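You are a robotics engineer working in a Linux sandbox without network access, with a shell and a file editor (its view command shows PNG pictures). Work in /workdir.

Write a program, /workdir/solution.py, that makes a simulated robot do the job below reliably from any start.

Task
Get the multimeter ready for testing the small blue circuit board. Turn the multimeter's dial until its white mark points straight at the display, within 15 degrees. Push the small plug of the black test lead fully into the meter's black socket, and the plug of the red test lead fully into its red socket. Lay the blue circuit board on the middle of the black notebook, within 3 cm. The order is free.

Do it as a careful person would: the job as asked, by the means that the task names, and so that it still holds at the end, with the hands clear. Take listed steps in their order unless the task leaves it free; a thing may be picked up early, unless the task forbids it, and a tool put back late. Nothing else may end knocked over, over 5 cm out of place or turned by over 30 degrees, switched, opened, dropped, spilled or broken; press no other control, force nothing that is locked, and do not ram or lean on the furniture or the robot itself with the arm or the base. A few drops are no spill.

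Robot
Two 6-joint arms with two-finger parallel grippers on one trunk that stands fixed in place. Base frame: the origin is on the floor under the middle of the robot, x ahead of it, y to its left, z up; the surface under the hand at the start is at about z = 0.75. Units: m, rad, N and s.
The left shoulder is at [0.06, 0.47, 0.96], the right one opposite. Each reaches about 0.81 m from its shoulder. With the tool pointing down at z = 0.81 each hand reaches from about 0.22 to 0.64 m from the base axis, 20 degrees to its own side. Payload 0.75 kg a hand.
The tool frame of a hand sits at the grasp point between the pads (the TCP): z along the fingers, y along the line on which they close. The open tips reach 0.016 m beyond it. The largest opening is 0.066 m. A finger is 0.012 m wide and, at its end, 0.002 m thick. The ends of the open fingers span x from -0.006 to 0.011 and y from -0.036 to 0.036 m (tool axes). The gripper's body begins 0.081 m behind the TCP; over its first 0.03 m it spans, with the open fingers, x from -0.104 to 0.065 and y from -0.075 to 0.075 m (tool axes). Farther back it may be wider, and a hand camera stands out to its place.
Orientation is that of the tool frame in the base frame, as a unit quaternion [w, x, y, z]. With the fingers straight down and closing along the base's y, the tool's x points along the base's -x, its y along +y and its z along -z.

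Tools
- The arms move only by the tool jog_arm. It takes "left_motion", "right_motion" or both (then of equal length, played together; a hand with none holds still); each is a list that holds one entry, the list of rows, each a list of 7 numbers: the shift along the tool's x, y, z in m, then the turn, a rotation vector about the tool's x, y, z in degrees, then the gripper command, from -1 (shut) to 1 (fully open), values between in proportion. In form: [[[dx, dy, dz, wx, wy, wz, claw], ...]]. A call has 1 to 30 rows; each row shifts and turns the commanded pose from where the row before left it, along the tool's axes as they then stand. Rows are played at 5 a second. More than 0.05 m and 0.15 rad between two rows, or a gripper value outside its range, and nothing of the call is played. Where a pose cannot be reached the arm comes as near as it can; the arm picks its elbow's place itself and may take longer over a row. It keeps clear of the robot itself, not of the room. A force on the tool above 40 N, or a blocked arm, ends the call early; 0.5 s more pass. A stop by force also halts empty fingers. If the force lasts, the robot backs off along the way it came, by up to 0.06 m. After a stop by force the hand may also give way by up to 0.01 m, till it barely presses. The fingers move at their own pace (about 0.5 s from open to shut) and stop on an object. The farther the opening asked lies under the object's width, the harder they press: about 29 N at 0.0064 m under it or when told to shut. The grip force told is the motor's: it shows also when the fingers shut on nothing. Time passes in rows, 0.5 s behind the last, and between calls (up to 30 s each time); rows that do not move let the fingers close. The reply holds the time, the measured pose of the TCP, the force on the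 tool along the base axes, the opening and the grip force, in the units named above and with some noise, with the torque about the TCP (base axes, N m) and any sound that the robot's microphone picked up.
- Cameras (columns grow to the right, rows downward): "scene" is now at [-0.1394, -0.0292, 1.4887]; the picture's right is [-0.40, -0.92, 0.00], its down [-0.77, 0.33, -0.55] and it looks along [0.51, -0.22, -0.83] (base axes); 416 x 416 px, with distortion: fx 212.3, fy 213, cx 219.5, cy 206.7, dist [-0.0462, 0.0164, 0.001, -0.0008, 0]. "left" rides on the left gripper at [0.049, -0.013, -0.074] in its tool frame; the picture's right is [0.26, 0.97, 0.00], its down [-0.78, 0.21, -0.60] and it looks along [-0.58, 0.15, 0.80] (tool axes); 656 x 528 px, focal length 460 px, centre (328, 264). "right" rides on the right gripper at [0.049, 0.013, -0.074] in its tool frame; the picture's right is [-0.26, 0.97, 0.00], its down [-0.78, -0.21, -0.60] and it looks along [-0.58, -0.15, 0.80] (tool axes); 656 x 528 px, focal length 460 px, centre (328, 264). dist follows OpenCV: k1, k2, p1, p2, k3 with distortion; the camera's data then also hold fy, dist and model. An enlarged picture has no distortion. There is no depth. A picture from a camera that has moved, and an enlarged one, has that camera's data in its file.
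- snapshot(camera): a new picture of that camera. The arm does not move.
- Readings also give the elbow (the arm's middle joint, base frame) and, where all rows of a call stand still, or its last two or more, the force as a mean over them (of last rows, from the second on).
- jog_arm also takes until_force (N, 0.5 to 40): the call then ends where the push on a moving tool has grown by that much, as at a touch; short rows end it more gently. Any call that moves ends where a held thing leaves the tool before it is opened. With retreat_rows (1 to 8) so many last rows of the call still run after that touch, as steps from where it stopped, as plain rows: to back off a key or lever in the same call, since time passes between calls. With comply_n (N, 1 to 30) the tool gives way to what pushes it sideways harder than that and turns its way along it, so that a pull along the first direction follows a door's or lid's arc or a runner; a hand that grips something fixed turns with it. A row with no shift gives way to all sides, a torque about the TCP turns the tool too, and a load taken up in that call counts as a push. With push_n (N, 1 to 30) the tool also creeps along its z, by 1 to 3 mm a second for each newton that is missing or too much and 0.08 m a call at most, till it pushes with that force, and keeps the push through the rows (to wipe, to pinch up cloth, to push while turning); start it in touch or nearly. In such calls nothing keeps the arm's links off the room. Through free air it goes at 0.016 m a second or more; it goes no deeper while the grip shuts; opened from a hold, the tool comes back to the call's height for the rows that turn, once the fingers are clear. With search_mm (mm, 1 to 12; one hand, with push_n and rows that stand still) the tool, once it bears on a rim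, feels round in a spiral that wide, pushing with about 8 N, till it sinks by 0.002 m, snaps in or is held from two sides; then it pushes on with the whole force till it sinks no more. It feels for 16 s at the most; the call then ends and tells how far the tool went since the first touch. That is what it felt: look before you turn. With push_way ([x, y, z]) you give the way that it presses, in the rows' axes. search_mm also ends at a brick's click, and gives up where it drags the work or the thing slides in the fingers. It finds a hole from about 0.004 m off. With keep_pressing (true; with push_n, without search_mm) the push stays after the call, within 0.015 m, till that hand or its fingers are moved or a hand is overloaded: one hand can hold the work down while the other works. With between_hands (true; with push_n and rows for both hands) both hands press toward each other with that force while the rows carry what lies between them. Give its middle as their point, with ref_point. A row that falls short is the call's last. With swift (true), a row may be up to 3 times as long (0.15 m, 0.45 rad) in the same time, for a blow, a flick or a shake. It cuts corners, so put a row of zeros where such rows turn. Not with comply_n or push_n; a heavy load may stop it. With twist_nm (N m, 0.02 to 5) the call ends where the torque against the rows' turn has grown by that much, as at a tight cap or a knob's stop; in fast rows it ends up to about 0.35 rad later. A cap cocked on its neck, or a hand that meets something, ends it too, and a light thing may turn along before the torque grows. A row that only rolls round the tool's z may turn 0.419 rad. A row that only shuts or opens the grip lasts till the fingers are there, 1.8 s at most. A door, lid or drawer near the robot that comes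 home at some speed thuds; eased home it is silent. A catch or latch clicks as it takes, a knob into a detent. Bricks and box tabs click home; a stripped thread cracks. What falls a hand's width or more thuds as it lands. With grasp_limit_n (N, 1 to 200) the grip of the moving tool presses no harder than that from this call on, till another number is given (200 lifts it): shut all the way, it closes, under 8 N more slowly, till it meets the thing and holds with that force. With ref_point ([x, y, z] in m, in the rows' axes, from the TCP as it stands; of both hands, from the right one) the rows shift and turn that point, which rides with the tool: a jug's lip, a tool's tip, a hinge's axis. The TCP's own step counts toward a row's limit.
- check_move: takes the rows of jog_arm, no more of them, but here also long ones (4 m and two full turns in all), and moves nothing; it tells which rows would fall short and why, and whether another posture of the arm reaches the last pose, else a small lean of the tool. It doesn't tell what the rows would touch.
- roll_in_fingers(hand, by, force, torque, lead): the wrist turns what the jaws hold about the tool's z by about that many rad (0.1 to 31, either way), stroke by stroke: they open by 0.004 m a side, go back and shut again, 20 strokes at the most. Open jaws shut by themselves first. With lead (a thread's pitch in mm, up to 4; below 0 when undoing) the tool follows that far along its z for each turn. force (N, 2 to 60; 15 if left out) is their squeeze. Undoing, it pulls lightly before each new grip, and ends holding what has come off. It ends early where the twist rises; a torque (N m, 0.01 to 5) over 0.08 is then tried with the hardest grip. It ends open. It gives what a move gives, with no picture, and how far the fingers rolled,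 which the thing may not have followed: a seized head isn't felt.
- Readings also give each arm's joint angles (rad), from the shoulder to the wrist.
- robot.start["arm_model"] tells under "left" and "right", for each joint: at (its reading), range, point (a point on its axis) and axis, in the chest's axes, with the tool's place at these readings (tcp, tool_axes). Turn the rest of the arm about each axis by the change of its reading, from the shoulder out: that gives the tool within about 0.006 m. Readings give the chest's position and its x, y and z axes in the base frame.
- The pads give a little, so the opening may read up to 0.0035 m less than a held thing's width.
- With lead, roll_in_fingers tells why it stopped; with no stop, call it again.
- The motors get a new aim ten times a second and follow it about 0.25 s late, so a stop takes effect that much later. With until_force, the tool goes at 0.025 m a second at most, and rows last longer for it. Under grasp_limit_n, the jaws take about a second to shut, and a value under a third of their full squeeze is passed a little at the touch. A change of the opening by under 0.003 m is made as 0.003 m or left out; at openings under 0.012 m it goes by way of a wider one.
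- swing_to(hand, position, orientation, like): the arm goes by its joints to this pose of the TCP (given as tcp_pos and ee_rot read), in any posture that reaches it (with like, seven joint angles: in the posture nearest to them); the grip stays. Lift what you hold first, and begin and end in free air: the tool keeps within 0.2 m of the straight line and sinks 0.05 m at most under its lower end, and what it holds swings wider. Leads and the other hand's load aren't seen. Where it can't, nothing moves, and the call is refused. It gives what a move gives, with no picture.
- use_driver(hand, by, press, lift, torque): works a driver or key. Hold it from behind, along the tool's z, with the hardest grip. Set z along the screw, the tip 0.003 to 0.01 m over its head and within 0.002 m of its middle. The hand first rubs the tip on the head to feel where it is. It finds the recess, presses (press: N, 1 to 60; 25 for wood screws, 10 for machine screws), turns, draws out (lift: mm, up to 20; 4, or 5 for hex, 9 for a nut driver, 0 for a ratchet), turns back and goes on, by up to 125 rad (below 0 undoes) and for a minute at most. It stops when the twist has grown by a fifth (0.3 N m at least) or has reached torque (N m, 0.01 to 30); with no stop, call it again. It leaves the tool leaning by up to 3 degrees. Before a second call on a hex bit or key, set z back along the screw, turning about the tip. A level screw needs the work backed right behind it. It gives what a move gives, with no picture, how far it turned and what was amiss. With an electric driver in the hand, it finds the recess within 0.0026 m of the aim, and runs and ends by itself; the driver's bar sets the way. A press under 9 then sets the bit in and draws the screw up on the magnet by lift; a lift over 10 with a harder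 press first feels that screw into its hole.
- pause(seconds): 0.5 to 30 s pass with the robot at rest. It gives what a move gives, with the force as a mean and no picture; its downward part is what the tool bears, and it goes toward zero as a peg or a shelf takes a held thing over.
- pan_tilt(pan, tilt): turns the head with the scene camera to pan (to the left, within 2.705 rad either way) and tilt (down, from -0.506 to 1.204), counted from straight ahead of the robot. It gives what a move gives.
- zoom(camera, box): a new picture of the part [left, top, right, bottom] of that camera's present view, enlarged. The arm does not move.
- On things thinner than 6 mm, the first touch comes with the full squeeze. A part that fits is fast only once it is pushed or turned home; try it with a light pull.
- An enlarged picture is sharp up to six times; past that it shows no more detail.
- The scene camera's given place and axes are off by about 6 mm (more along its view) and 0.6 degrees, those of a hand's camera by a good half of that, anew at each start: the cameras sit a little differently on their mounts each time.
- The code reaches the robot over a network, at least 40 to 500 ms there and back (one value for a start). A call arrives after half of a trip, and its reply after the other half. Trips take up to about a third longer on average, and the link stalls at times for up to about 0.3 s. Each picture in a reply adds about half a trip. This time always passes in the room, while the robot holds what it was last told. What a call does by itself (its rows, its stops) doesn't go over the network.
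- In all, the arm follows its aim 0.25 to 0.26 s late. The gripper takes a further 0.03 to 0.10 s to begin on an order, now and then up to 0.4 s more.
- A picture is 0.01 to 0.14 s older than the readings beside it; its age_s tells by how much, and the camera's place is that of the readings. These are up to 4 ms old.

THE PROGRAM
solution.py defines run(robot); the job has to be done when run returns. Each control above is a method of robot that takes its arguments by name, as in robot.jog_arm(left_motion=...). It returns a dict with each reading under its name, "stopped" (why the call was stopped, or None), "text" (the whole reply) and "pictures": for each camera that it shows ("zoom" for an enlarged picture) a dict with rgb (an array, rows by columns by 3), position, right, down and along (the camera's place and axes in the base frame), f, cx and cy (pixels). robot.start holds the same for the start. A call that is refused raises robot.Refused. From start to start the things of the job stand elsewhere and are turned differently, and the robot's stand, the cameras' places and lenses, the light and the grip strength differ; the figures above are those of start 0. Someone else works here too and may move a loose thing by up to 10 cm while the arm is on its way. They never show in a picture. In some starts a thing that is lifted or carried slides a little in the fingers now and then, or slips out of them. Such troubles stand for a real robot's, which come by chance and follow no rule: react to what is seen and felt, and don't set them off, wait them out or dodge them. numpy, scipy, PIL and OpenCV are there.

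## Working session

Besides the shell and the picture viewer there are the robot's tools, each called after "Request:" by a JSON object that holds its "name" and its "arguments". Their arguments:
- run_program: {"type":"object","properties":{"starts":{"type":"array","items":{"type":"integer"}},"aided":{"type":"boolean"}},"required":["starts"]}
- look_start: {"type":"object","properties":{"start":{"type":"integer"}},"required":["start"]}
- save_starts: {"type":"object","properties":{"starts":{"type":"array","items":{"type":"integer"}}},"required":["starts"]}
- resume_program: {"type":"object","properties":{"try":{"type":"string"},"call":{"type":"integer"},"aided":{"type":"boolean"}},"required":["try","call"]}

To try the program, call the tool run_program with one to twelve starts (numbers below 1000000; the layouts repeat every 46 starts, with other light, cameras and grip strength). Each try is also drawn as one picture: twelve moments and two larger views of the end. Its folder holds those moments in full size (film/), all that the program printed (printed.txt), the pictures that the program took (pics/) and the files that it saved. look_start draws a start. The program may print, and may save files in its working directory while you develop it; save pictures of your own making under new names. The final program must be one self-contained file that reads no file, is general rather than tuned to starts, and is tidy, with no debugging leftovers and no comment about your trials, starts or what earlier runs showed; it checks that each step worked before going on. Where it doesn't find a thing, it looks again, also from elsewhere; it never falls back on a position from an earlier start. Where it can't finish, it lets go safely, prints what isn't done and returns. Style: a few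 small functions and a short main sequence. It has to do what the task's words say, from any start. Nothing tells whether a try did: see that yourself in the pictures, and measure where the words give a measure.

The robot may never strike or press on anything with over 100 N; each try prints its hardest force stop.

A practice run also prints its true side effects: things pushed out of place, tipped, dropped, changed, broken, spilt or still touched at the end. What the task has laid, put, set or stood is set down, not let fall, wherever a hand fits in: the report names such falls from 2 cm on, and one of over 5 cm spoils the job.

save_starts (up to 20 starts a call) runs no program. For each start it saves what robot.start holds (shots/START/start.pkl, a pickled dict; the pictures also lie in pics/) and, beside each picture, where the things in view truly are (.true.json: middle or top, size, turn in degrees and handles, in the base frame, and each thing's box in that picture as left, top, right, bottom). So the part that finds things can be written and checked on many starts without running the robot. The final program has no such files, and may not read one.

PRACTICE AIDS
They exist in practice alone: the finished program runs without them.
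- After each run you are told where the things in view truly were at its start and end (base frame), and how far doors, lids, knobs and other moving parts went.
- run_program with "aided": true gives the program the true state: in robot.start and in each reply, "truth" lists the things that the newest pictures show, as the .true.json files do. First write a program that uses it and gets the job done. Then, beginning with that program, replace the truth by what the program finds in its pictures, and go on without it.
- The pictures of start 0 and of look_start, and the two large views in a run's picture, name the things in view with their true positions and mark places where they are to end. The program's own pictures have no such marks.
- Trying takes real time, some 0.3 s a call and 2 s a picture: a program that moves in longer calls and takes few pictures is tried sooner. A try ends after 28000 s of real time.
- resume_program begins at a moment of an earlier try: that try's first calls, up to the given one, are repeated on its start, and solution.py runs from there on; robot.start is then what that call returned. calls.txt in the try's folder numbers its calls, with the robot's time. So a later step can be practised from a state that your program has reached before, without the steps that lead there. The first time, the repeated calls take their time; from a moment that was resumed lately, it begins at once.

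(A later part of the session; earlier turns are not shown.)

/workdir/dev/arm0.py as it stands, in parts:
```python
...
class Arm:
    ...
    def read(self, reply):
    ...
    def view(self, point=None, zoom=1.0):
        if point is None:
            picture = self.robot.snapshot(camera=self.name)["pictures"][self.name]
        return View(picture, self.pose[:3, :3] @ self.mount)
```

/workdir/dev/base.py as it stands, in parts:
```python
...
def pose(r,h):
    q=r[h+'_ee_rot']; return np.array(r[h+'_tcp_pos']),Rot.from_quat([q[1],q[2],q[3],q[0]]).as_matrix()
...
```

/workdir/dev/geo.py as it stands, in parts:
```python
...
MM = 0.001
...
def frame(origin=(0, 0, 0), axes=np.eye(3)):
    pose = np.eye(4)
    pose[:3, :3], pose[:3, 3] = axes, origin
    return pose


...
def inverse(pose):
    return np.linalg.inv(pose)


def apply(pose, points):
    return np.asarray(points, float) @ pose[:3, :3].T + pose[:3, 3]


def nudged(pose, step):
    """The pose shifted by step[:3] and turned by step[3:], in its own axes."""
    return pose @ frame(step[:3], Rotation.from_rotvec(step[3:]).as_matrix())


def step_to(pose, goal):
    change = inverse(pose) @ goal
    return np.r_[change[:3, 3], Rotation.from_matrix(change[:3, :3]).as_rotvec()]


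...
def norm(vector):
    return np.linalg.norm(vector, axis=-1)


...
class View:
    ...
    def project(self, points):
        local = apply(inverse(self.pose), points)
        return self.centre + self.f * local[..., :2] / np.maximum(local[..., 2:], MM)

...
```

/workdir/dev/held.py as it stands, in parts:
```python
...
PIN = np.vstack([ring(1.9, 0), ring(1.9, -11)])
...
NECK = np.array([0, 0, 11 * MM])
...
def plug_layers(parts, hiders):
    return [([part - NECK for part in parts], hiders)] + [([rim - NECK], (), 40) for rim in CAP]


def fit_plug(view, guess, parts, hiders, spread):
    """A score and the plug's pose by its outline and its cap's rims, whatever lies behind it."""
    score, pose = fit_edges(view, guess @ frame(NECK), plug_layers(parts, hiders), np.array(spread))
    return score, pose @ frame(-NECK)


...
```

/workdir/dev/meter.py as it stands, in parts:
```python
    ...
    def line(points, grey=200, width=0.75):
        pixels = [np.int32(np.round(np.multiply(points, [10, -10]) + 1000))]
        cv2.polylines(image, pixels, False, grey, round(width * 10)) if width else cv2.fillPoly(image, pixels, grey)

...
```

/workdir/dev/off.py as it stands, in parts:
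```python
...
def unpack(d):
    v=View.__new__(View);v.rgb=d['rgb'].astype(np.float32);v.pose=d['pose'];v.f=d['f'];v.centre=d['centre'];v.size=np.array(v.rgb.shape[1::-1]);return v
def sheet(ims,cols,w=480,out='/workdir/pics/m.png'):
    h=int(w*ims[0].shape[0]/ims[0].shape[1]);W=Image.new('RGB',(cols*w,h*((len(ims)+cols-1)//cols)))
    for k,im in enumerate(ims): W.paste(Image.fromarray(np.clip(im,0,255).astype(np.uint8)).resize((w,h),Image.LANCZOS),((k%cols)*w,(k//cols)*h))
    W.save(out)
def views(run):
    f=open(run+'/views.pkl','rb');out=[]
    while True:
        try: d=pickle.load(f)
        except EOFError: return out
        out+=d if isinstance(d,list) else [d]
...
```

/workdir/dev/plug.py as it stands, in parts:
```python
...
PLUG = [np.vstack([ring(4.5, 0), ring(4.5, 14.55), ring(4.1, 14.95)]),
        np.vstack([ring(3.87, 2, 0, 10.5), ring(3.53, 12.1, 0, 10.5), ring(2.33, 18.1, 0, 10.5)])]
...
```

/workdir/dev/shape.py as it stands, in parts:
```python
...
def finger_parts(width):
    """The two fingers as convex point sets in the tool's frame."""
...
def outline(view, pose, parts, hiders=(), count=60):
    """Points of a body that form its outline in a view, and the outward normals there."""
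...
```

View /workdir/runs/030_start8/film.png

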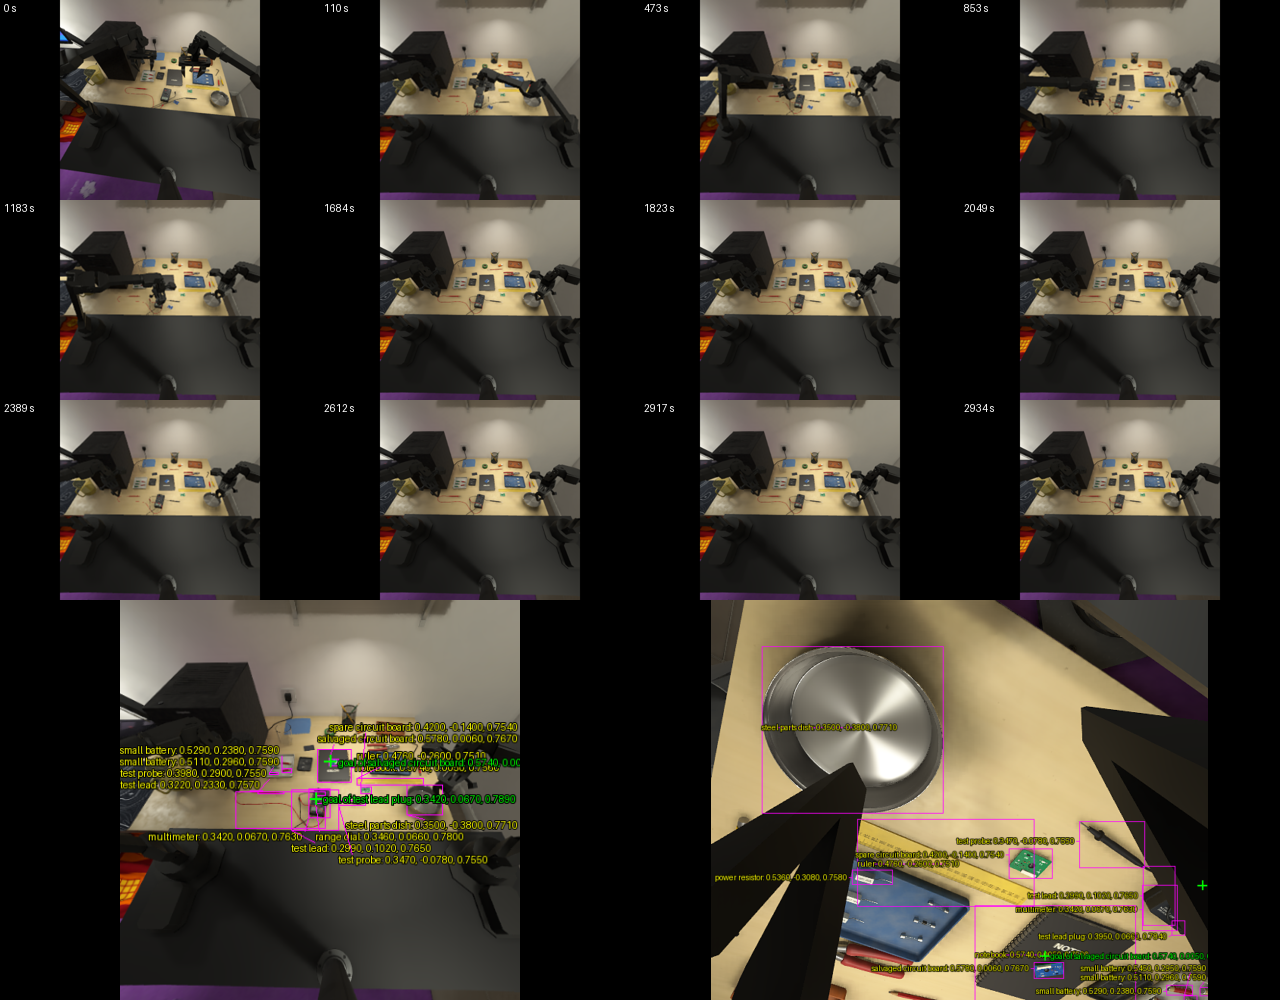

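```bash
cd /workdir && awk '/plug stood/{f=1} f' runs/030_start8/log.txt | grep -E '^(guess|see plug|TROUBLE)' | head -24 | cut -c1-110; echo; grep -E '^(guess|see plug|TROUBLE|PLAN)' runs/030_start4/log.txt | cut -c1-110 | head -40; echo; grep -E '^(mark|SEATED)' runs/030_start*/log.txt | cut -c6-90 | awk '{printf "%s; ", $0}' | sed 's/030_start//g; s/\/log.txt//g'
```

```text
guess 0.63 [395. 255. 750.] yaw -100.0 z [0. 0. 1.]
see plug red (0,) 0.55 [394.2 268.2 749.2] yaw 84.5 z [-0.145 -0.176  0.974]
see plug red (-35, 35) 0.53 [386.  267.  752.3] yaw 76.3 z [ 0.466 -0.114  0.877]
guess 0.58 [361.3 140.6 750. ] yaw -160.0 z [0. 0. 1.]
see plug red (0,) 0.98 [358.2 146.4 749.8] yaw -149.7 z [-0.     0.009  1.   ]
see plug red (-35, 35) 0.68 [356.  148.9 749.3] yaw -148.9 z [ 0.208 -0.237  0.949]
see plug red (-90, 90) 0.61 [354.3 154.7 758.6] yaw -149.9 z [ 0.478 -0.855 -0.203]
guess 0.55 [395.  319.5 750. ] yaw 100.0 z [0. 0. 1.]
guess 0.53 [354.9 143.4 750. ] yaw -160.0 z [0. 0. 1.]
guess 0.43 [274.1  33.2 750. ] yaw 20.0 z [0. 0. 1.]
guess 0.34 [303.8  49.  750. ] yaw 60.0 z [0. 0. 1.]
guess 0.38 [316.5  83.3 750. ] yaw 80.0 z [0. 0. 1.]
guess 0.34 [313.4  46.8 750. ] yaw -140.0 z [0. 0. 1.]
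guess 0.33 [310.8  51.1 750. ] yaw -120.0 z [0. 0. 1.]
guess 0.58 [357.7 145.7 750. ] yaw -140.0 z [0. 0. 1.]
guess 0.5 [390.3 309.2 750. ] yaw 100.0 z [0. 0. 1.]
guess 0.48 [390.6 296.1 750. ] yaw -100.0 z [0. 0. 1.]
guess 0.64 [362.4 141.7 750. ] yaw 180.0 z [0. 0. 1.]
guess 0.56 [394.3 261.1 750. ] yaw -100.0 z [0. 0. 1.]
guess 0.5 [393.3 317.9 750. ] yaw 100.0 z [0. 0. 1.]
guess 0.37 [189.9 -34.5 750. ] yaw 80.0 z [0. 0. 1.]
guess 0.36 [188.9 -73.4 750. ] yaw 80.0 z [0. 0. 1.]
guess 0.33 [ 187.2 -155.1  750. ] yaw 80.0 z [0. 0. 1.]
guess 0.73 [362.5 148.7 750. ] yaw -160.0 z [0. 0. 1.]

PLAN leads 0
PLAN board right 0.042 [-0.  0.  0.] 0.062 [ 280.8 -155.4  767.5] yaw -36.0 z [-0.209  0.152 -0.966] [ 604.2 -
guess 0.74 [449.9  88.9 750. ] yaw 80.0 z [0. 0. 1.]
see plug red (0,) 1.7 [441.7  96.7 750.4] yaw 77.2 z [0.    0.011 1.   ]
PLAN red 0.22 left flip 180 tilt 12 swing 15
see plug red (0,) 1.69 [442.1  99.3 749.7] yaw 77.2 z [ 0.007 -0.005  1.   ]
see plug red (0,) 1.83 [442.2 100.  750.4] yaw 77.1 z [ 0.012 -0.015  1.   ]
guess 0.76 [ 416.7 -199.9  750. ] yaw -120.0 z [0. 0. 1.]
see plug black (0,) 2.01 [ 409.5 -188.1  750.5] yaw -122.2 z [-0.034 -0.096  0.995]
PLAN black 1.33 right flip 0 tilt 2 swing 90
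see plug black (0,) 1.81 [ 408.8 -188.2  749.7] yaw -122.1 z [0.004 0.004 1.   ]
see plug black (0,) 1.86 [ 408.8 -188.5  749.5] yaw -122.2 z [0.005 0.002 1.   ]
guess 0.58 [ 343.9 -289.6  750. ] yaw -80.0 z [0. 0. 1.]
guess 0.57 [362.6  13.3 750. ] yaw 180.0 z [0. 0. 1.]
guess 0.53 [359.2  74.  750. ] yaw -20.0 z [0. 0. 1.]
guess 0.64 [273.3   2.9 750. ] yaw 60.0 z [0. 0. 1.]
guess 0.58 [ 350.2 -264.1  750. ] yaw 80.0 z [0. 0. 1.]
guess 0.53 [ 347.  -198.3  750. ] yaw -100.0 z [0. 0. 1.]
guess 0.52 [526.6 131.2 750. ] yaw 140.0 z [0. 0. 1.]
guess 0.49 [200.3  87.2 750. ] yaw -80.0 z [0. 0. 1.]
guess 0.47 [278.4   7.5 750. ] yaw -160.0 z [0. 0. 1.]
guess 0.48 [279.7  17.7 750. ] yaw 80.0 z [0. 0. 1.]
guess 0.46 [369.3  45.2 750. ] yaw -100.0 z [0. 0. 1.]
guess 0.45 [283.4  71.5 750. ] yaw 80.0 z [0. 0. 1.]
guess 0.5 [382.7  18.1 750. ] yaw -100.0 z [0. 0. 1.]
guess 0.48 [360.8 -15.8 750. ] yaw 140.0 z [0. 0. 1.]
guess 0.46 [371.3  64.3 750. ] yaw -160.0 z [0. 0. 1.]
guess 0.54 [206.6 361.7 750. ] yaw 80.0 z [0. 0. 1.]
guess 0.52 [351.7  21.9 750. ] yaw 60.0 z [0. 0. 1.]
guess 0.5 [346.8  95.4 750. ] yaw -20.0 z [0. 0. 1.]
guess 0.53 [ 337.  -259.1  750. ] yaw -100.0 z [0. 0. 1.]
guess 0.52 [ 539.3 -118.3  750. ] yaw 20.0 z [0. 0. 1.]
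guess 0.52 [289.2  69.5 750. ] yaw 0.0 z [0. 0. 1.]
guess 0.62 [ 339.4 -275.6  750. ] yaw -100.0 z [0. 0. 1.]
guess 0.55 [ 336.  -212.9  750. ] yaw 100.0 z [0. 0. 1.]
guess 0.54 [ 525.9 -250.8  750. ] yaw -140.0 z [0. 0. 1.]
guess 0.57 [ 336.9 -277.7  750. ] yaw -80.0 z [0. 0. 1.]
guess 0.5 [ 335.3 -205.1  750. ] yaw -80.0 z [0. 0. 1.]
guess 0.47 [323.4 -65.1 750. ] yaw 60.0 z [0. 0. 1.]
TROUBLE the black plug was not found

1:mark 180 0.88; 1:mark 92 0.96; 1:SEATED red 1.54 [ 0.3  0.2  0.8 -0.5  0.5  0.5]; 1:SEATED black 1.38 [-0.1  0.3 -0.3  0.8 -0.   0.2]; 1:mark 91 0.76; 1:SEATED red 1.73 [ 0.4 -0.1  0.8 -0.   0.6  0.2]; 1:SEATED black 1.79 [ 0.2  0.7 -0.4  0.4  0.1  0.2]; 1:mark 90 0.73; 10:mark 180 0.86; 10:mark 90 0.52; 10:SEATED black 1.98 [ 0.1  0.1 -0.1 -0.6 -0.1 -0.9]; 10:SEATED red 1.77 [ 0.2 -0.3  0.6 -0.1  0.3  1.7]; 10:mark 88 0.83; 10:SEATED black 1.48 [ 0.4 -0.5 -0.5 -1.  -0.6 -0.6]; 10:SEATED red 1.29 [ 0.1  0.2  0.7 -1.1  0.8  1.3]; 10:mark 89 0.84; 13:mark 179 0.92; 13:mark 92 0.81; 13:SEATED black 1.52 [-0.3  0.1 -0.2  0.5  0.6  0.2]; 13:SEATED red 1.46 [-0.2 -0.1  0.6 -0.8  0.8  0.9]; 13:mark 92 0.22; 13:SEATED black 1.31 [-0.1 -0.2  0.3 -0.1  0.6  0.6]; 13:SEATED red 1.52 [ 0.1  0.1  0.7 -0.8 -0.2  1.3]; 13:mark 92 0.2; 4:mark 181 0.68; 4:mark 92 0.77; 4:SEATED red 1.44 [-0.2  0.4  0.8  1.   1.4 -2.4]; 4:SEATED black 0.93 [-0.7  0.9  0.3  2.4  1.5 -3.2]; 4:mark 92 0.64; 4:SEATED red 1.64 [ 0.2  0.2  0.8 -0.6  0.4 -2. ]; 4:SEATED black 0.44 [-0.9  0.4 -0.6  0.3  0.2 -0. ]; 4:SEATED black 1.44 [-0.6 -0.6  0.9 -2.7  1.7  2. ]; 4:mark 91 0.68; 6:mark 181 0.77; 6:mark 91 0.77; 6:SEATED red 1.59 [ 0.1 -0.   0.7 -0.6  0.6  2.4]; 6:SEATED black 1.64 [ 0.2  0.3 -0.2  0.7 -0.5 -1.3]; 6:mark 263 0.02; 6:mark 90 0.15; 6:mark 87 0.09; 6:mark 278 0.01; 6:mark 264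 0.04; 6:mark 263 0.01; 6:mark 90 0.14; 6:mark 87 0.15; 6:SEATED red 1.62 [ 0.  -0.2  1.2 -0.5  0.6  2.3]; 6:SEATED black 1.48 [-1.1  0.4  1.2  1.2  2.6 -1.3]; 6:mark 263 0.03; 6:mark 90 0.14; 6:mark 87 0.13; 6:mark 277 0.01; 6:mark 264 0.05; 6:mark 263 0.04; 6:mark 90 0.13; 6:mark 87 0.12; 8:mark 180 0.75; 8:mark 90 0.67; 8:SEATED black 1.84 [-0.2 -0.   0.1  0.4  0.1  1.2]; 8:mark 89 0.82; 8:SEATED black 1.55 [-0.3 -1.   0.7 -3.   1.1  2.6]; 8:mark 89 0.76; 
```

```bash
cd /workdir && grep -nE '^(PLAN|PUSH|  press|STOP|TROUBLE|board|see board|notebook)' runs/030_start10/log.txt | cut -c1-170 | head -48
```

```text
62:board 0.62 [ 354.  -145.5  750. ] yaw 150.0 z [0. 0. 1.]
63:notebook 0.87 [643. -66. 750.] yaw 88.0 z [0. 0. 1.]
65:see board 0.74 [ 361.  -158.8  750. ] yaw -38.0 z [0. 0. 1.]
67:PLAN leads 67
74:PLAN black 2.15 left flip 180 tilt 22 swing 90
114:  press 6 [-0.1  2.7 -1.2] [-4.3  2.4  6.5] True
115:PUSH left 0.034 6 True
127:PLAN red 0.0 left flip 0 tilt 12 swing None
142:STOPOVER [330. 180. 750.] yaw -120.0 z [0. 0. 1.]
156:PLAN red 1.05 left flip 180 tilt 32 swing 0
192:  press 6 [-1.1  0.3 -0.3] [ 12.5 -17.9  11.3] False
193:  press 11 [-5.2 -0.3 -1.6] [ 8.4 -8.5 16.1] False
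194:PUSH left 0.051 11 False
213:  press 6 [-0.1 -0.   0.6] [ 5.6 -3.8 11.5] False
214:  press 11 [-2.3  0.3 -0.1] [-0.5  7.  13.9] False
215:  press 16 [-4.4 -0.  -0.7] [ 17.7 -18.7  21. ] False
216:PUSH left 0.023 16 False
233:  press 6 [ 0.5 -1.1  1.6] [-17.6  24.3   7.4] False
234:  press 11 [ 0.5 -1.3  1.4] [-4.5  8.3 14. ] False
235:  press 16 [-0.4 -1.3  1.2] [-12.8  22.5  16.7] False
237:  press 21 [-1.  -1.5 -0.3] [ 18.3 -19.3  25.2] True
238:PUSH left -0.0 21 True
239:STOP left [-22.2  28.   -0.1] -0.005 stopped in row 6 (left hand): the force on the tool passed its limit at 40 N (the readings are from after the stop); the commande
240:TROUBLE the left arm was stopped: stopped in row 6 (left hand): the force on the tool passed its limit at 40 N (the readings are from after the stop); the commanded p
241:STOP left [  8.  -11.1   4.8] -0.004 stopped in row 5 (left hand): the force on the tool passed its limit at 40 N (the readings are from after the stop); the commande
243:STOP left [-21.9  26.9  -1.6] 0.001 stopped in row 3 (left hand): the force on the tool passed its limit at 40 N (the readings are from after the stop); the commanded
244:TROUBLE the left arm was stopped: stopped in row 3 (left hand): the force on the tool passed its limit at 40 N (the readings are from after the stop); the commanded p
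255:board 0.62 [ 354.  -145.5  750. ] yaw 150.0 z [0. 0. 1.]
256:notebook 0.87 [643. -66. 750.] yaw 88.0 z [0. 0. 1.]
258:see board 0.73 [ 361.  -158.8  750. ] yaw -38.0 z [0. 0. 1.]
260:PLAN leads 68
261:PLAN board right 0.042 [0.025 0.032 0.   ] 0.019 [ 360.1 -159.9  767.5] yaw -128.0 z [ 0.159  0.204 -0.966] [642.8 -84.1 780.3] yaw -146.5 z [ 0.536  0.355 -0.766]
263:see board 0.71 [ 361.  -158.8  750. ] yaw -38.0 z [0. 0. 1.]
268:board shut None [ 357.7 -158.2  766.7] yaw -127.7 z [ 0.158  0.203 -0.966] [-4.9 -4.9  8.5] [-0.19, 0.33, 0.06] 0.0409 32.6 ['stops so far: 3, the hardest at 40 N']
273:STOP right [-3.2 -2.1  0.4] 0.034 stopped in row 22 (right hand): the held thing left the tool; the commanded pose is now the measured one
274:board over stopped in row 22 (right hand): the held thing left the tool; the commanded pose is now the measured one [620.3 -87.5 813.9] yaw -145.2 z [ 0.506  0.348 -0
276:board laid None [643.5 -85.3 778.7] yaw -146.8 z [ 0.536  0.351 -0.768] [-19.3 -11.2   7.4] [-0.28, 0.25, 0.01] 0.0 25.9 ['stops so far: 3, the hardest at 40 N']
280:board 0.81 [613.5 -63.  750. ] yaw 170.0 z [0. 0. 1.]
281:notebook 0.82 [640. -66. 750.] yaw 88.0 z [0. 0. 1.]
283:see board 0.76 [608.1 -80.8 763. ] yaw -14.0 z [0. 0. 1.]
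285:PLAN leads 222
286:TROUBLE the blue board is out of reach
291:board 0.81 [613.5 -63.  750. ] yaw 170.0 z [0. 0. 1.]
292:notebook 0.82 [640. -66. 750.] yaw 88.0 z [0. 0. 1.]
294:see board 0.74 [606.7 -80.8 763. ] yaw -14.0 z [0. 0. 1.]
296:PLAN leads 0
297:TROUBLE the blue board is out of reach
302:board 0.81 [613.5 -63.  750. ] yaw 170.0 z [0. 0. 1.]
```

```bash
cd /workdir && cat dev/e16.py | head -50; ls -la runs/029_start1 runs/028_start1 | cut -c25-; head -c 600 runs/029_start1/log.txt
```

```text
def run(robot):
    b=Bench(robot);rng=np.random.default_rng(int(abs(robot.start['left_tcp_pos'][0])*1e4));D=[]
    for arm in b.arms: b.park(arm)
    for arm in b.arms:
        b.take(arm)
        for k in range(4):
            while True:
                P=frame([rng.uniform(.26,.42),rng.uniform(-.1,.1),0.87])@downward(rng.uniform(-180,180),rng.choice([2,12,22]))
                if arm.reaches(P,b.blocks) and arm.slack(P)>0.03 and arm.reaches(raised(P,-0.03),b.blocks):break
            arm.travel(P,b.blocks)
            for i,h in enumerate((14,16,18,20,22,22,22,12,15,18,20,22)):
                G=frame([*rng.normal(0,0.0008,2),-h*MM])@P;m=apply(G,TIP)-apply(arm.pose,TIP)
                arm.glide(G) if i in(0,7) else arm.nudge(TIP,apply(G,TIP))
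                D.append((arm.name,k,i,m,apply(arm.pose,TIP)-apply(G,TIP),step_to(arm.pose,G)[3:]))
    pickle.dump(D,open('data.pkl','wb'))


t   4096 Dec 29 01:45 .
t   4096 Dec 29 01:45 ..
t   2134 Jan  1  1970 calls.txt
t  64762 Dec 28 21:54 data.pkl
t 959320 Jan  1  1970 film.png
t   9947 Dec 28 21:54 log.txt
t      0 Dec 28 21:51 printed.txt
t  64704 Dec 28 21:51 solution.py



t   4096 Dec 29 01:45 .
t   4096 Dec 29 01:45 ..
t   1976 Jan  1  1970 calls.txt
t  16690 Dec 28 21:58 data.pkl
t 963525 Jan  1  1970 film.png
t   7968 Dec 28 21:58 log.txt
t      0 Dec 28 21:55 printed.txt
t  65397 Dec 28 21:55 solution.py
  travel left 0.81 [ 250.  320. 1000.] yaw 135.0 z [ 0. -0. -1.]
  travel right 0.81 [ 250. -320. 1000.] yaw -135.0 z [ 0.  0. -1.]
  travel left 0.81 [409.8  94.8 870. ] yaw 112.5 z [ 0.143 -0.346 -0.927]
   glide [0.5 1.5 0.4] [ 3.5 12.1  2.9 -2.8 -4.5  0.5]
   nudge [-1.5  1.6 -2.4] [-0.2 -0.3 -0.2] [ 3.2 12.2  1.2 -5.7 -1.5 -0.2]
   nudge [ 1.2 -0.3 -1.8] [-0.7  0.8 -0.3] [ 2.8 13.3 -0.5 -2.8 -3.8 -8.8]
   nudge [ 0.8 -1.7 -1.7] [-0.1 -0.4 -0.4] [ 2.9 12.  -0.4 -6.3 -2.8  4.5]
   nudge [ 0.1  1.  -1.6] [-0.3 -0.3  0.2] [ 1.3 12.6 -1.  -4.  -1.7  1.4]
   nudge [ 0.   0.4 -0.2] [ 0.1  0.8 -0
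```

```bash
cd /workdir && grep -hE '^(RESULT|PLAN (red|black)|before push)' runs/02[67]_start*/log.txt | cut -c1-100 | sed 's/socket.*//' | head -70; ls -la runs/02[5-7]*/views.pkl | wc -l
```

```text
PLAN black 0.01 right flip 0 tilt 12 swing 0
before push [ 1.  -1.2  0.8] 
RESULT right True 0.076 [ 0.7  0.  -0.7 -0.1  0.   0.7]
PLAN red 0.62 right flip 0 tilt 2 swing 0
before push [ 0.8 -1.8  3.3] 
RESULT right True 0.111 [ 1.1 -0.6 -1.5 -1.6 -0.   4.8]
PLAN red 1.1 left flip 180 tilt 22 swing 90
before push [ 0.8 -0.6  1.1] 
RESULT left False 0.059 [ 7.4  0.7 -0.3 -1.3  1.8 -1.7]
before push [-0.6 -0.7  3.9] 
RESULT left False 0.081 [ 4.6  3.   0.6  0.   7.6 -1.4]
PLAN red 1.0 left flip 0 tilt 22 swing -30
PLAN black 0.09 right flip 0 tilt 12 swing 30
before push [-0.2  1.   3.4] 
RESULT right True 0.098 [-2.   0.3  1.2  0.2  3.5 -1.1]
PLAN red 2.77 left flip 0 tilt 22 swing -90
before push [-0.3  0.1  1.6] 
RESULT left True 0.048 [ -3.5  -1.4   2.3  -0.9   6.2 -10.3]
PLAN black 0.37 right flip 180 tilt 12 swing 0
before push [-0.2  0.8  1.2] 
RESULT right True 0.084 [-0.8 -0.5  0.  -1.4  1.8 -1. ]
PLAN red 0.21 left flip 180 tilt 12 swing 15
before push [0.1 0.3 1.2] 
RESULT left True 0.162 [ 0.1  0.   0.4 -1.9  1.5 -0.7]
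PLAN black 1.04 right flip 0 tilt 2 swing -75
before push [ 0.4 -0.8  1.1] 
RESULT right True 0.056 [-1.8  0.3  1.2  0.7  3.2 -2.2]
PLAN red 0.75 left flip 180 tilt 22 swing 15
before push [-0.4 -0.1  2.5] 
RESULT left True 0.047 [-1.6 -0.5 -1.  -1.3  1.5 -0.6]
PLAN black 1.32 right flip 0 tilt 22 swing 60
before push [0.  1.  0.4] 
RESULT right False 0.058 [-5.4  0.9 -1.2 -0.5 -1.1 -8.9]
PLAN black 1.15 right flip 0 tilt 32 swing 75
PLAN black 1.2 right flip 0 tilt 32 swing 75
PLAN black 1.19 right flip 0 tilt 32 swing 75
PLAN black 1.2 right flip 0 tilt 32 swing 75
PLAN black 1.19 right flip 0 tilt 32 swing 75
PLAN black 1.19 right flip 0 tilt 32 swing 75
PLAN black 1.19 right flip 0 tilt 32 swing 75
PLAN red 1.95 right flip 180 tilt 12 swing 30
before push [-0.8 -1.8  3.5] 
RESULT right False 0.028 [ 4.  -1.9 -0.2  0.6  0.9 -0.3]
before push [-0.8 -0.6  1.2] 
RESULT right True 0.02 [ 0.2 -0.2  0.7 -0.3  0.7 -0.1]
PLAN black 1.15 right flip 0 tilt -22 swing -60
PLAN black 1.12 right flip 0 tilt -22 swing -60
PLAN black 1.12 right flip 0 tilt -22 swing -60
PLAN black 1.12 right flip 0 tilt -22 swing -60
PLAN black 1.12 right flip 0 tilt -22 swing -60
PLAN black 1.12 right flip 0 tilt -22 swing -60
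PLAN black 1.12 right flip 0 tilt -22 swing -60
PLAN black 1.12 right flip 0 tilt -22 swing -60
PLAN red 0.72 left flip 180 tilt 32 swing 15
before push [0.3 0.8 1.6] 
RESULT left False 0.077 [ 3.9  2.5 -0.7 -0.2  0.4  0.1]
PLAN red 0.48 right flip 0 tilt 22 swing -15
before push [-0.   0.3  0.9] 
RESULT right True 0.05 [-2.9  0.3  2.3 -1.6  2.9  0.9]
PLAN red 1.09 left flip 180 tilt 22 swing 90
PLAN red 1.05 left flip 180 tilt 22 swing 90
before push [ 0.4 -0.   1. ] 
RESULT left True 0.087 [-1.8 -0.3 -1.  -0.1  0.9 -9. ]
PLAN black 0.8 right flip 180 tilt 12 swing 15
before push [0.2 1.1 1.5] 
RESULT right True 0.106 [-0.4 -0.1 -0.2 -1.4  0.5 -0.7]
PLAN black 0.35 right flip 0 tilt 12 swing -15
before push [-0.1 -0.2  3.8] 
RESULT right True 0.064 [ 5.  -0.6 -5.3  0.  -1.6 -0.8]
PLAN red 0.93 left flip 180 tilt 12 swing -15
7
```

```bash
cd /workdir && ls -la runs/*/views.pkl | cut -c25-; cat > a41.py <<'E'
exec(''.join(open(f'dev/{n}.py').read() for n in ('geo','dbg','meter','shape','plug','held','off')))
for f in sorted(glob.glob('runs/*/views.pkl')):
    D=views(f[:-10]);n=sum(d.get('tag')=='held' for d in D if isinstance(d,dict))
    if n: print(f,n,[d.get('n_') for d in D if d.get('tag')=='held'])
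E
python3 a41.py
```

```text
 15595899 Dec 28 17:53 runs/007_start1/views.pkl
  8317845 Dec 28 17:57 runs/008_start1/views.pkl
  4159098 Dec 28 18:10 runs/012_start1/views.pkl
 15619644 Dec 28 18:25 runs/016_start1/views.pkl
 15620095 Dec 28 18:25 runs/016_start6/views.pkl
 15620397 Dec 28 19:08 runs/019_start0/views.pkl
 15620136 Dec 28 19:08 runs/019_start10/views.pkl
 15620101 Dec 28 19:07 runs/019_start11/views.pkl
 15620603 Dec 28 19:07 runs/019_start12/views.pkl
 15620017 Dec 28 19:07 runs/019_start13/views.pkl
 15620657 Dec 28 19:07 runs/019_start2/views.pkl
 15620070 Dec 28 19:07 runs/019_start3/views.pkl
 15620606 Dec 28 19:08 runs/019_start4/views.pkl
 15620600 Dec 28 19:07 runs/019_start5/views.pkl
 15620113 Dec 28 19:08 runs/019_start7/views.pkl
 15620633 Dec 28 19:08 runs/019_start8/views.pkl
 15620020 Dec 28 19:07 runs/019_start9/views.pkl
  6005883 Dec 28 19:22 runs/020_start1/views.pkl
  6005883 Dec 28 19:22 runs/020_start12/views.pkl
  8085677 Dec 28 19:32 runs/021_start1/views.pkl
  8085677 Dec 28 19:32 runs/021_start12/views.pkl
 10165285 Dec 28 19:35 runs/022_start1/views.pkl
 10165285 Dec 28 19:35 runs/022_start12/views.pkl
  6006069 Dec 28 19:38 runs/023_start0/views.pkl
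 12012034 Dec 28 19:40 runs/023_start10/views.pkl
 21371370 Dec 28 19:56 runs/024_start1/views.pkl
 39856537 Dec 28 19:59 runs/024_start12/views.pkl
 18251482 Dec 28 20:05 runs/025_start0/views.pkl
 29690942 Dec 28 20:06 runs/025_start2/views.pkl
 31537021 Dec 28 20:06 runs/025_start3/views.pkl
 15132232 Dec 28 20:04 runs/025_start5/views.pkl
 29690942 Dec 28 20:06 runs/025_start6/views.pkl
 18251802 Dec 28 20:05 runs/025_start7/views.pkl
 38349391 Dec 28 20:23 runs/026_start6/views.pkl
runs/024_start1/views.pkl 2 [14, 17]
runs/024_start12/views.pkl 6 [10, 13, 15, 26, 29, 31]
runs/025_start2/views.pkl 7 [10, 11, 13, 16, 19, 22, 25]
runs/025_start3/views.pkl 4 [10, 11, 13, 16]
runs/025_start5/views.pkl 2 [10, 11]
runs/025_start6/views.pkl 7 [10, 11, 13, 16, 19, 22, 25]
runs/025_start7/views.pkl 3 [10, 11, 13]
runs/026_start6/views.pkl 4 [18, 19, 21, 24]
```

```bash
cd /workdir && cat > a42.py <<'E'
exec(''.join(open(f'dev/{n}.py').read() for n in ('geo','dbg','meter','shape','plug','held','off')))
ims=[]
for spec in sys.argv[1:]:
    run,ns=spec.split(':');D=views('runs/'+run.replace('_','_start'))
    for d in D:
        if str(d.get('n_')) in ns.split(','):
            v=unpack(d);im=np.uint8(255*(d['rgb']/255.)**0.65);ims.append(im)
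sheet(ims,3,520)
E
python3 a42.py 025_2:11,16 025_3:13 025_6:13 025_7:13 026_6:21
```

```text
(no output)
```

View /workdir/pics/m.png

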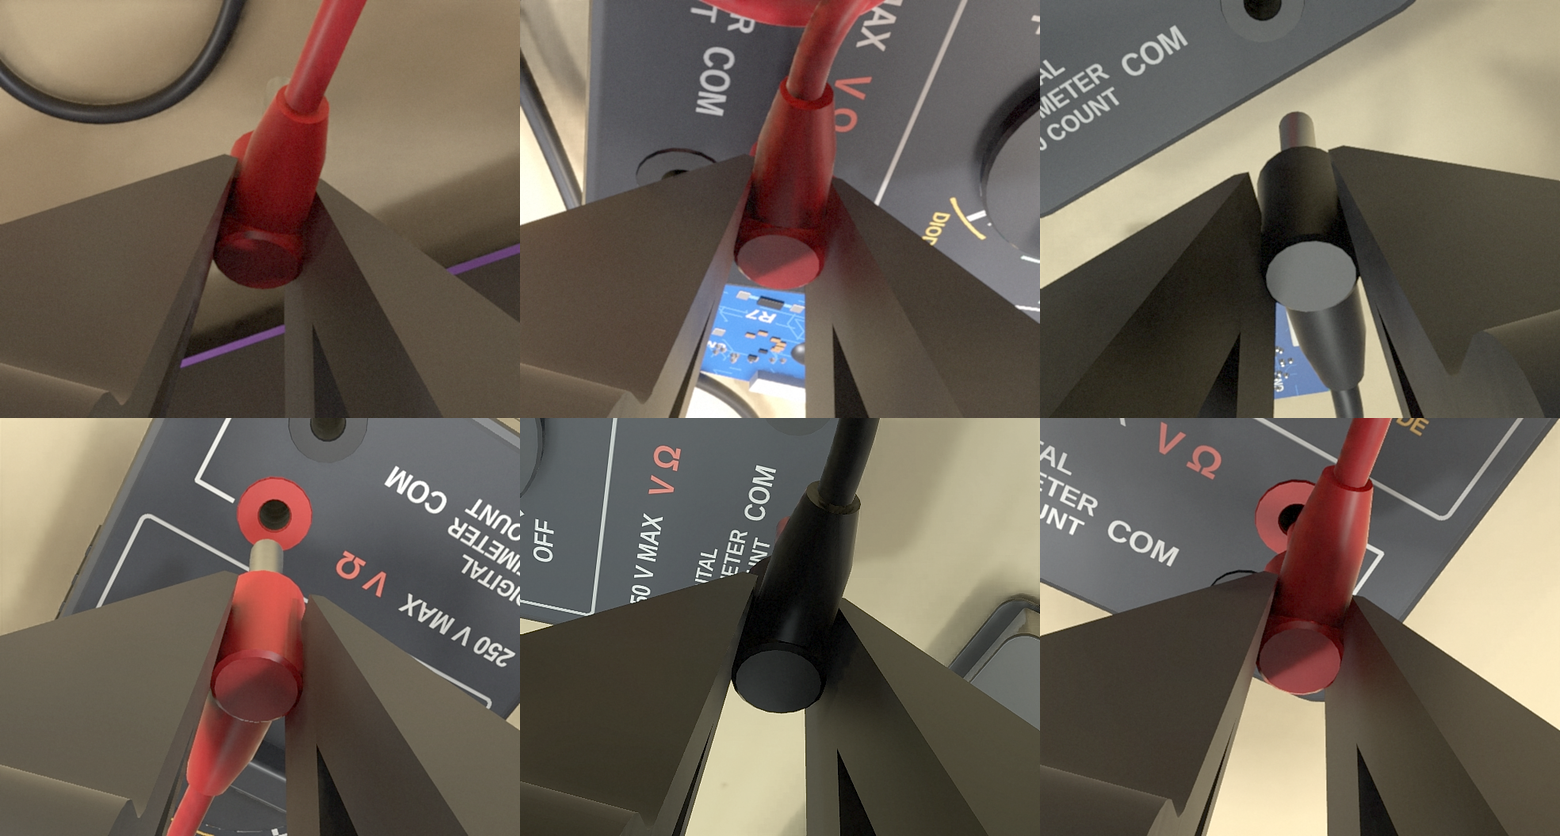

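```bash
cd /workdir && cat > a43.py <<'E'
exec(''.join(open(f'dev/{n}.py').read() for n in ('geo','dbg','meter','shape','plug','held','off')))
def refine(view,pose,guess,layers,spread,reaches=(0.5,0.3,0.2,0.2),dbg=None):
    scale=MM*view.f/norm(pose[:3,3]-view.pose[:3,3])
    smooth=cv2.GaussianBlur(np.sqrt(view.rgb+4),(0,0),1.0)
    for reach in np.multiply(reaches,scale):
        points,normals=(np.vstack(each) for each in zip(*[outline(view,pose,*layer) for layer in layers]))
        pixels=view.project(apply(pose,points))
        along=np.linspace(-1,1,21)*reach
        side=normals[:,::-1]*[1,-1]
        prof=np.mean([cv2.remap(smooth,np.float32(pixels[:,None]+k*side[:,None]+normals[:,None]*along[:,None]),None,cv2.INTER_CUBIC) for k in(-2,-1,0,1,2)],0)
        slope=norm(np.gradient(prof,along,axis=1))
        peak=np.argmax(slope,1);ok=(peak>0)&(peak<20);peak=peak.clip(1,19)
        low,top,high=(slope[range(len(peak)),peak+k] for k in(-1,0,1))
        shifts=along[peak]+np.clip((low-high)/(2*np.minimum(low-2*top+high,-1e-6)),-1,1)*reach/10
        weight=ok*np.clip(top/0.25-0.2,0,1)
        def off(step): return np.sum((view.project(apply(nudged(pose,step),points))-pixels)*normals,1)-shifts
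        def misses(step): return np.r_[np.arcsinh(off(step)/(reach/4))*weight*0.7,step_to(guess,nudged(pose,step))/spread]
        step=least_squares(misses,np.zeros(6),x_scale=np.array(spread),max_nfev=15).x
        res=off(step);pose=nudged(pose,step)
    if dbg is not None: dbg.append((points,normals,-res/scale,weight,pixels))
    return pose,np.sqrt(np.average(res**2,weights=weight))/scale
if __name__=='__main__':
  ims=[]
  for f in sorted(glob.glob('runs/02[56]*/views.pkl')):
    for d in views(f[:-10]):
        if d.get('tag')=='held':
            v=unpack(d);H=[apply(d['tool'],p) for p in finger_parts(d['width'])]
            cam=inverse(d['tool'])@v.pose;near=[H[int(cam[1,3]>0)]]
            sp=np.array([0.0015,0.0007,0.002,0.02,0.12,0.12])
            s,P=fit_plug(v,d['P'],PLUG+[PIN],near,sp)
            G=[];R,rms=refine(v,P@frame(NECK),d['P']@frame(NECK),plug_layers(PLUG+[PIN],near),sp*[2,2,2,1,1,1],dbg=G);R=R@frame(-NECK)
            T=inverse(d['tool'])
            print(f[5:15],d['n_'],round(s,2),np.round((T@P)[:3,3]*1e3,1),np.round((T@R)[:3,3]*1e3,1),np.round(Rotation.from_matrix((T@R)[:3,:3]).as_euler('zyx',degrees=True),1),round(rms,3))
            if (f[5:15],d['n_']) in [('025_start2',11),('025_start2',16),('025_start3',13),('025_start6',13),('025_start7',13),('026_start6',21)]:
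                im=np.uint8(255*(d['rgb']/255.)**0.65).copy();_,n,r,w,px=G[0]
                for a,b,c,e in zip(px,n,r,w):
                    if e>0.2: cv2.line(im,np.int32(a*8),np.int32((a+b*c*120)*8),(0,255,0) if c>0 else (0,200,255),1,cv2.LINE_AA,3)
                    else: cv2.circle(im,np.int32(a),1,(255,255,0),-1)
                ims.append(im[60:510,140:540])
  sheet(ims,3,480)
E
python3 a43.py
```

```text
025_start2 10 1.08 [ 4.8 -2.1 21.6] [ 5.1 -2.2 21.1] [   3.3  -18.9 -172.8] 0.09
025_start2 11 1.13 [ 4.9 -1.4 21.9] [ 4.7 -1.5 22. ] [   1.5  -23.1 -175.4] 0.088
025_start2 13 1.14 [ 6.8 -1.5 21.6] [ 7.  -1.7 21.3] [   6.1  -21.5 -176.3] 0.081
025_start2 16 1.01 [ 5.4 -1.3 21.5] [ 5.4 -1.3 21.4] [   5.2  -15.3 -176.2] 0.089
025_start2 19 0.9 [ 3.5 -1.8 23.3] [ 3.5 -2.1 23. ] [   3.7  -13.5 -174.3] 0.101
025_start2 22 1.04 [ 5.  -1.6 21.7] [ 5.1 -1.7 21.4] [   5.6  -18.2 -175.6] 0.078
025_start2 25 1.15 [ 5.5 -1.2 21.6] [ 5.5 -1.3 21.4] [   6.   -18.  -175.3] 0.083
025_start3 10 1.15 [ 4.1  0.7 22.2] [ 4.2  0.7 21.7] [178.8 -11.7 180. ] 0.08
025_start3 11 1.74 [ 4.   1.1 22. ] [ 4.1  1.1 21.6] [178.6 -11.7 179.8] 0.068
025_start3 13 1.77 [ 3.6  0.3 21.6] [ 3.7  0.3 21.3] [178.8 -11.2 179.9] 0.069
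025_start3 16 1.01 [ 4.7  0.1 20. ] [ 4.4 -0.1 20.3] [ 177.8  -15.4 -177.6] 0.091
025_start5 10 1.25 [-0.9 -0.2 21.1] [-1.1 -0.2 17.8] [  6.6  28.7 179.2] 0.077
025_start5 11 1.31 [-1.9 -0.1 21.6] [-1.9 -0.2 21.1] [  7.9  27.9 179.1] 0.082
025_start6 10 1.17 [ 3.6  0.  19.7] [ 3.6 -0.  19.6] [ 179.6   -7.  -179.9] 0.085
025_start6 11 1.66 [ 3.9 -0.  19.6] [ 4.  -0.1 19.4] [ 175.1   -8.6 -179.9] 0.066
025_start6 13 1.49 [ 4.5  0.6 19.8] [ 4.9  0.4 18.6] [174.9  -8.4 180. ] 0.077
025_start6 16 1.17 [ 1.4  2.  22. ] [ 1.3  1.9 22.2] [169.4  -5.8 176.5] 0.098
025_start6 19 1.19 [ 2.3  2.  22.1] [ 2.6  1.9 21.7] [170.7  -8.9 176.7] 0.09
025_start6 22 1.17 [ 1.7  1.9 21.6] [ 1.9  1.9 21.3] [168.7  -6.2 176.5] 0.086
025_start6 25 1.29 [ 5.5  1.3 16.9] [ 5.3  1.4 17.1] [169.6  -9.4 178.1] 0.09
025_start7 10 1.56 [ 5.8 -0.2 19.4] [ 6.  -0.1 19.3] [ -0.6 -12.8 179.1] 0.074
025_start7 11 1.87 [ 6.  -0.5 19.6] [ 6.1 -0.5 19.5] [ -0.8 -12.  179.8] 0.059
025_start7 13 1.79 [ 5.8  1.2 19.6] [ 5.8  1.2 19.5] [ -0.2 -12.5 179.5] 0.06
026_start6 18 1.78 [ 4.8 -0.5 23.2] [ 4.8 -0.5 23.2] [   0.6   -7.4 -178.1] 0.065
026_start6 19 1.5 [ 5.  -0.4 23.3] [ 5.2 -0.2 23.1] [   0.3   -8.3 -179.6] 0.081
026_start6 21 1.32 [ 5.  -0.5 23.1] [ 5.2 -0.5 22.5] [   0.2   -7.4 -178.5] 0.08
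026_start6 24 1.45 [ 4.3 -0.2 21.9] [ 4.4 -0.2 21.9] [   0.1   -5.9 -179.9] 0.081
```

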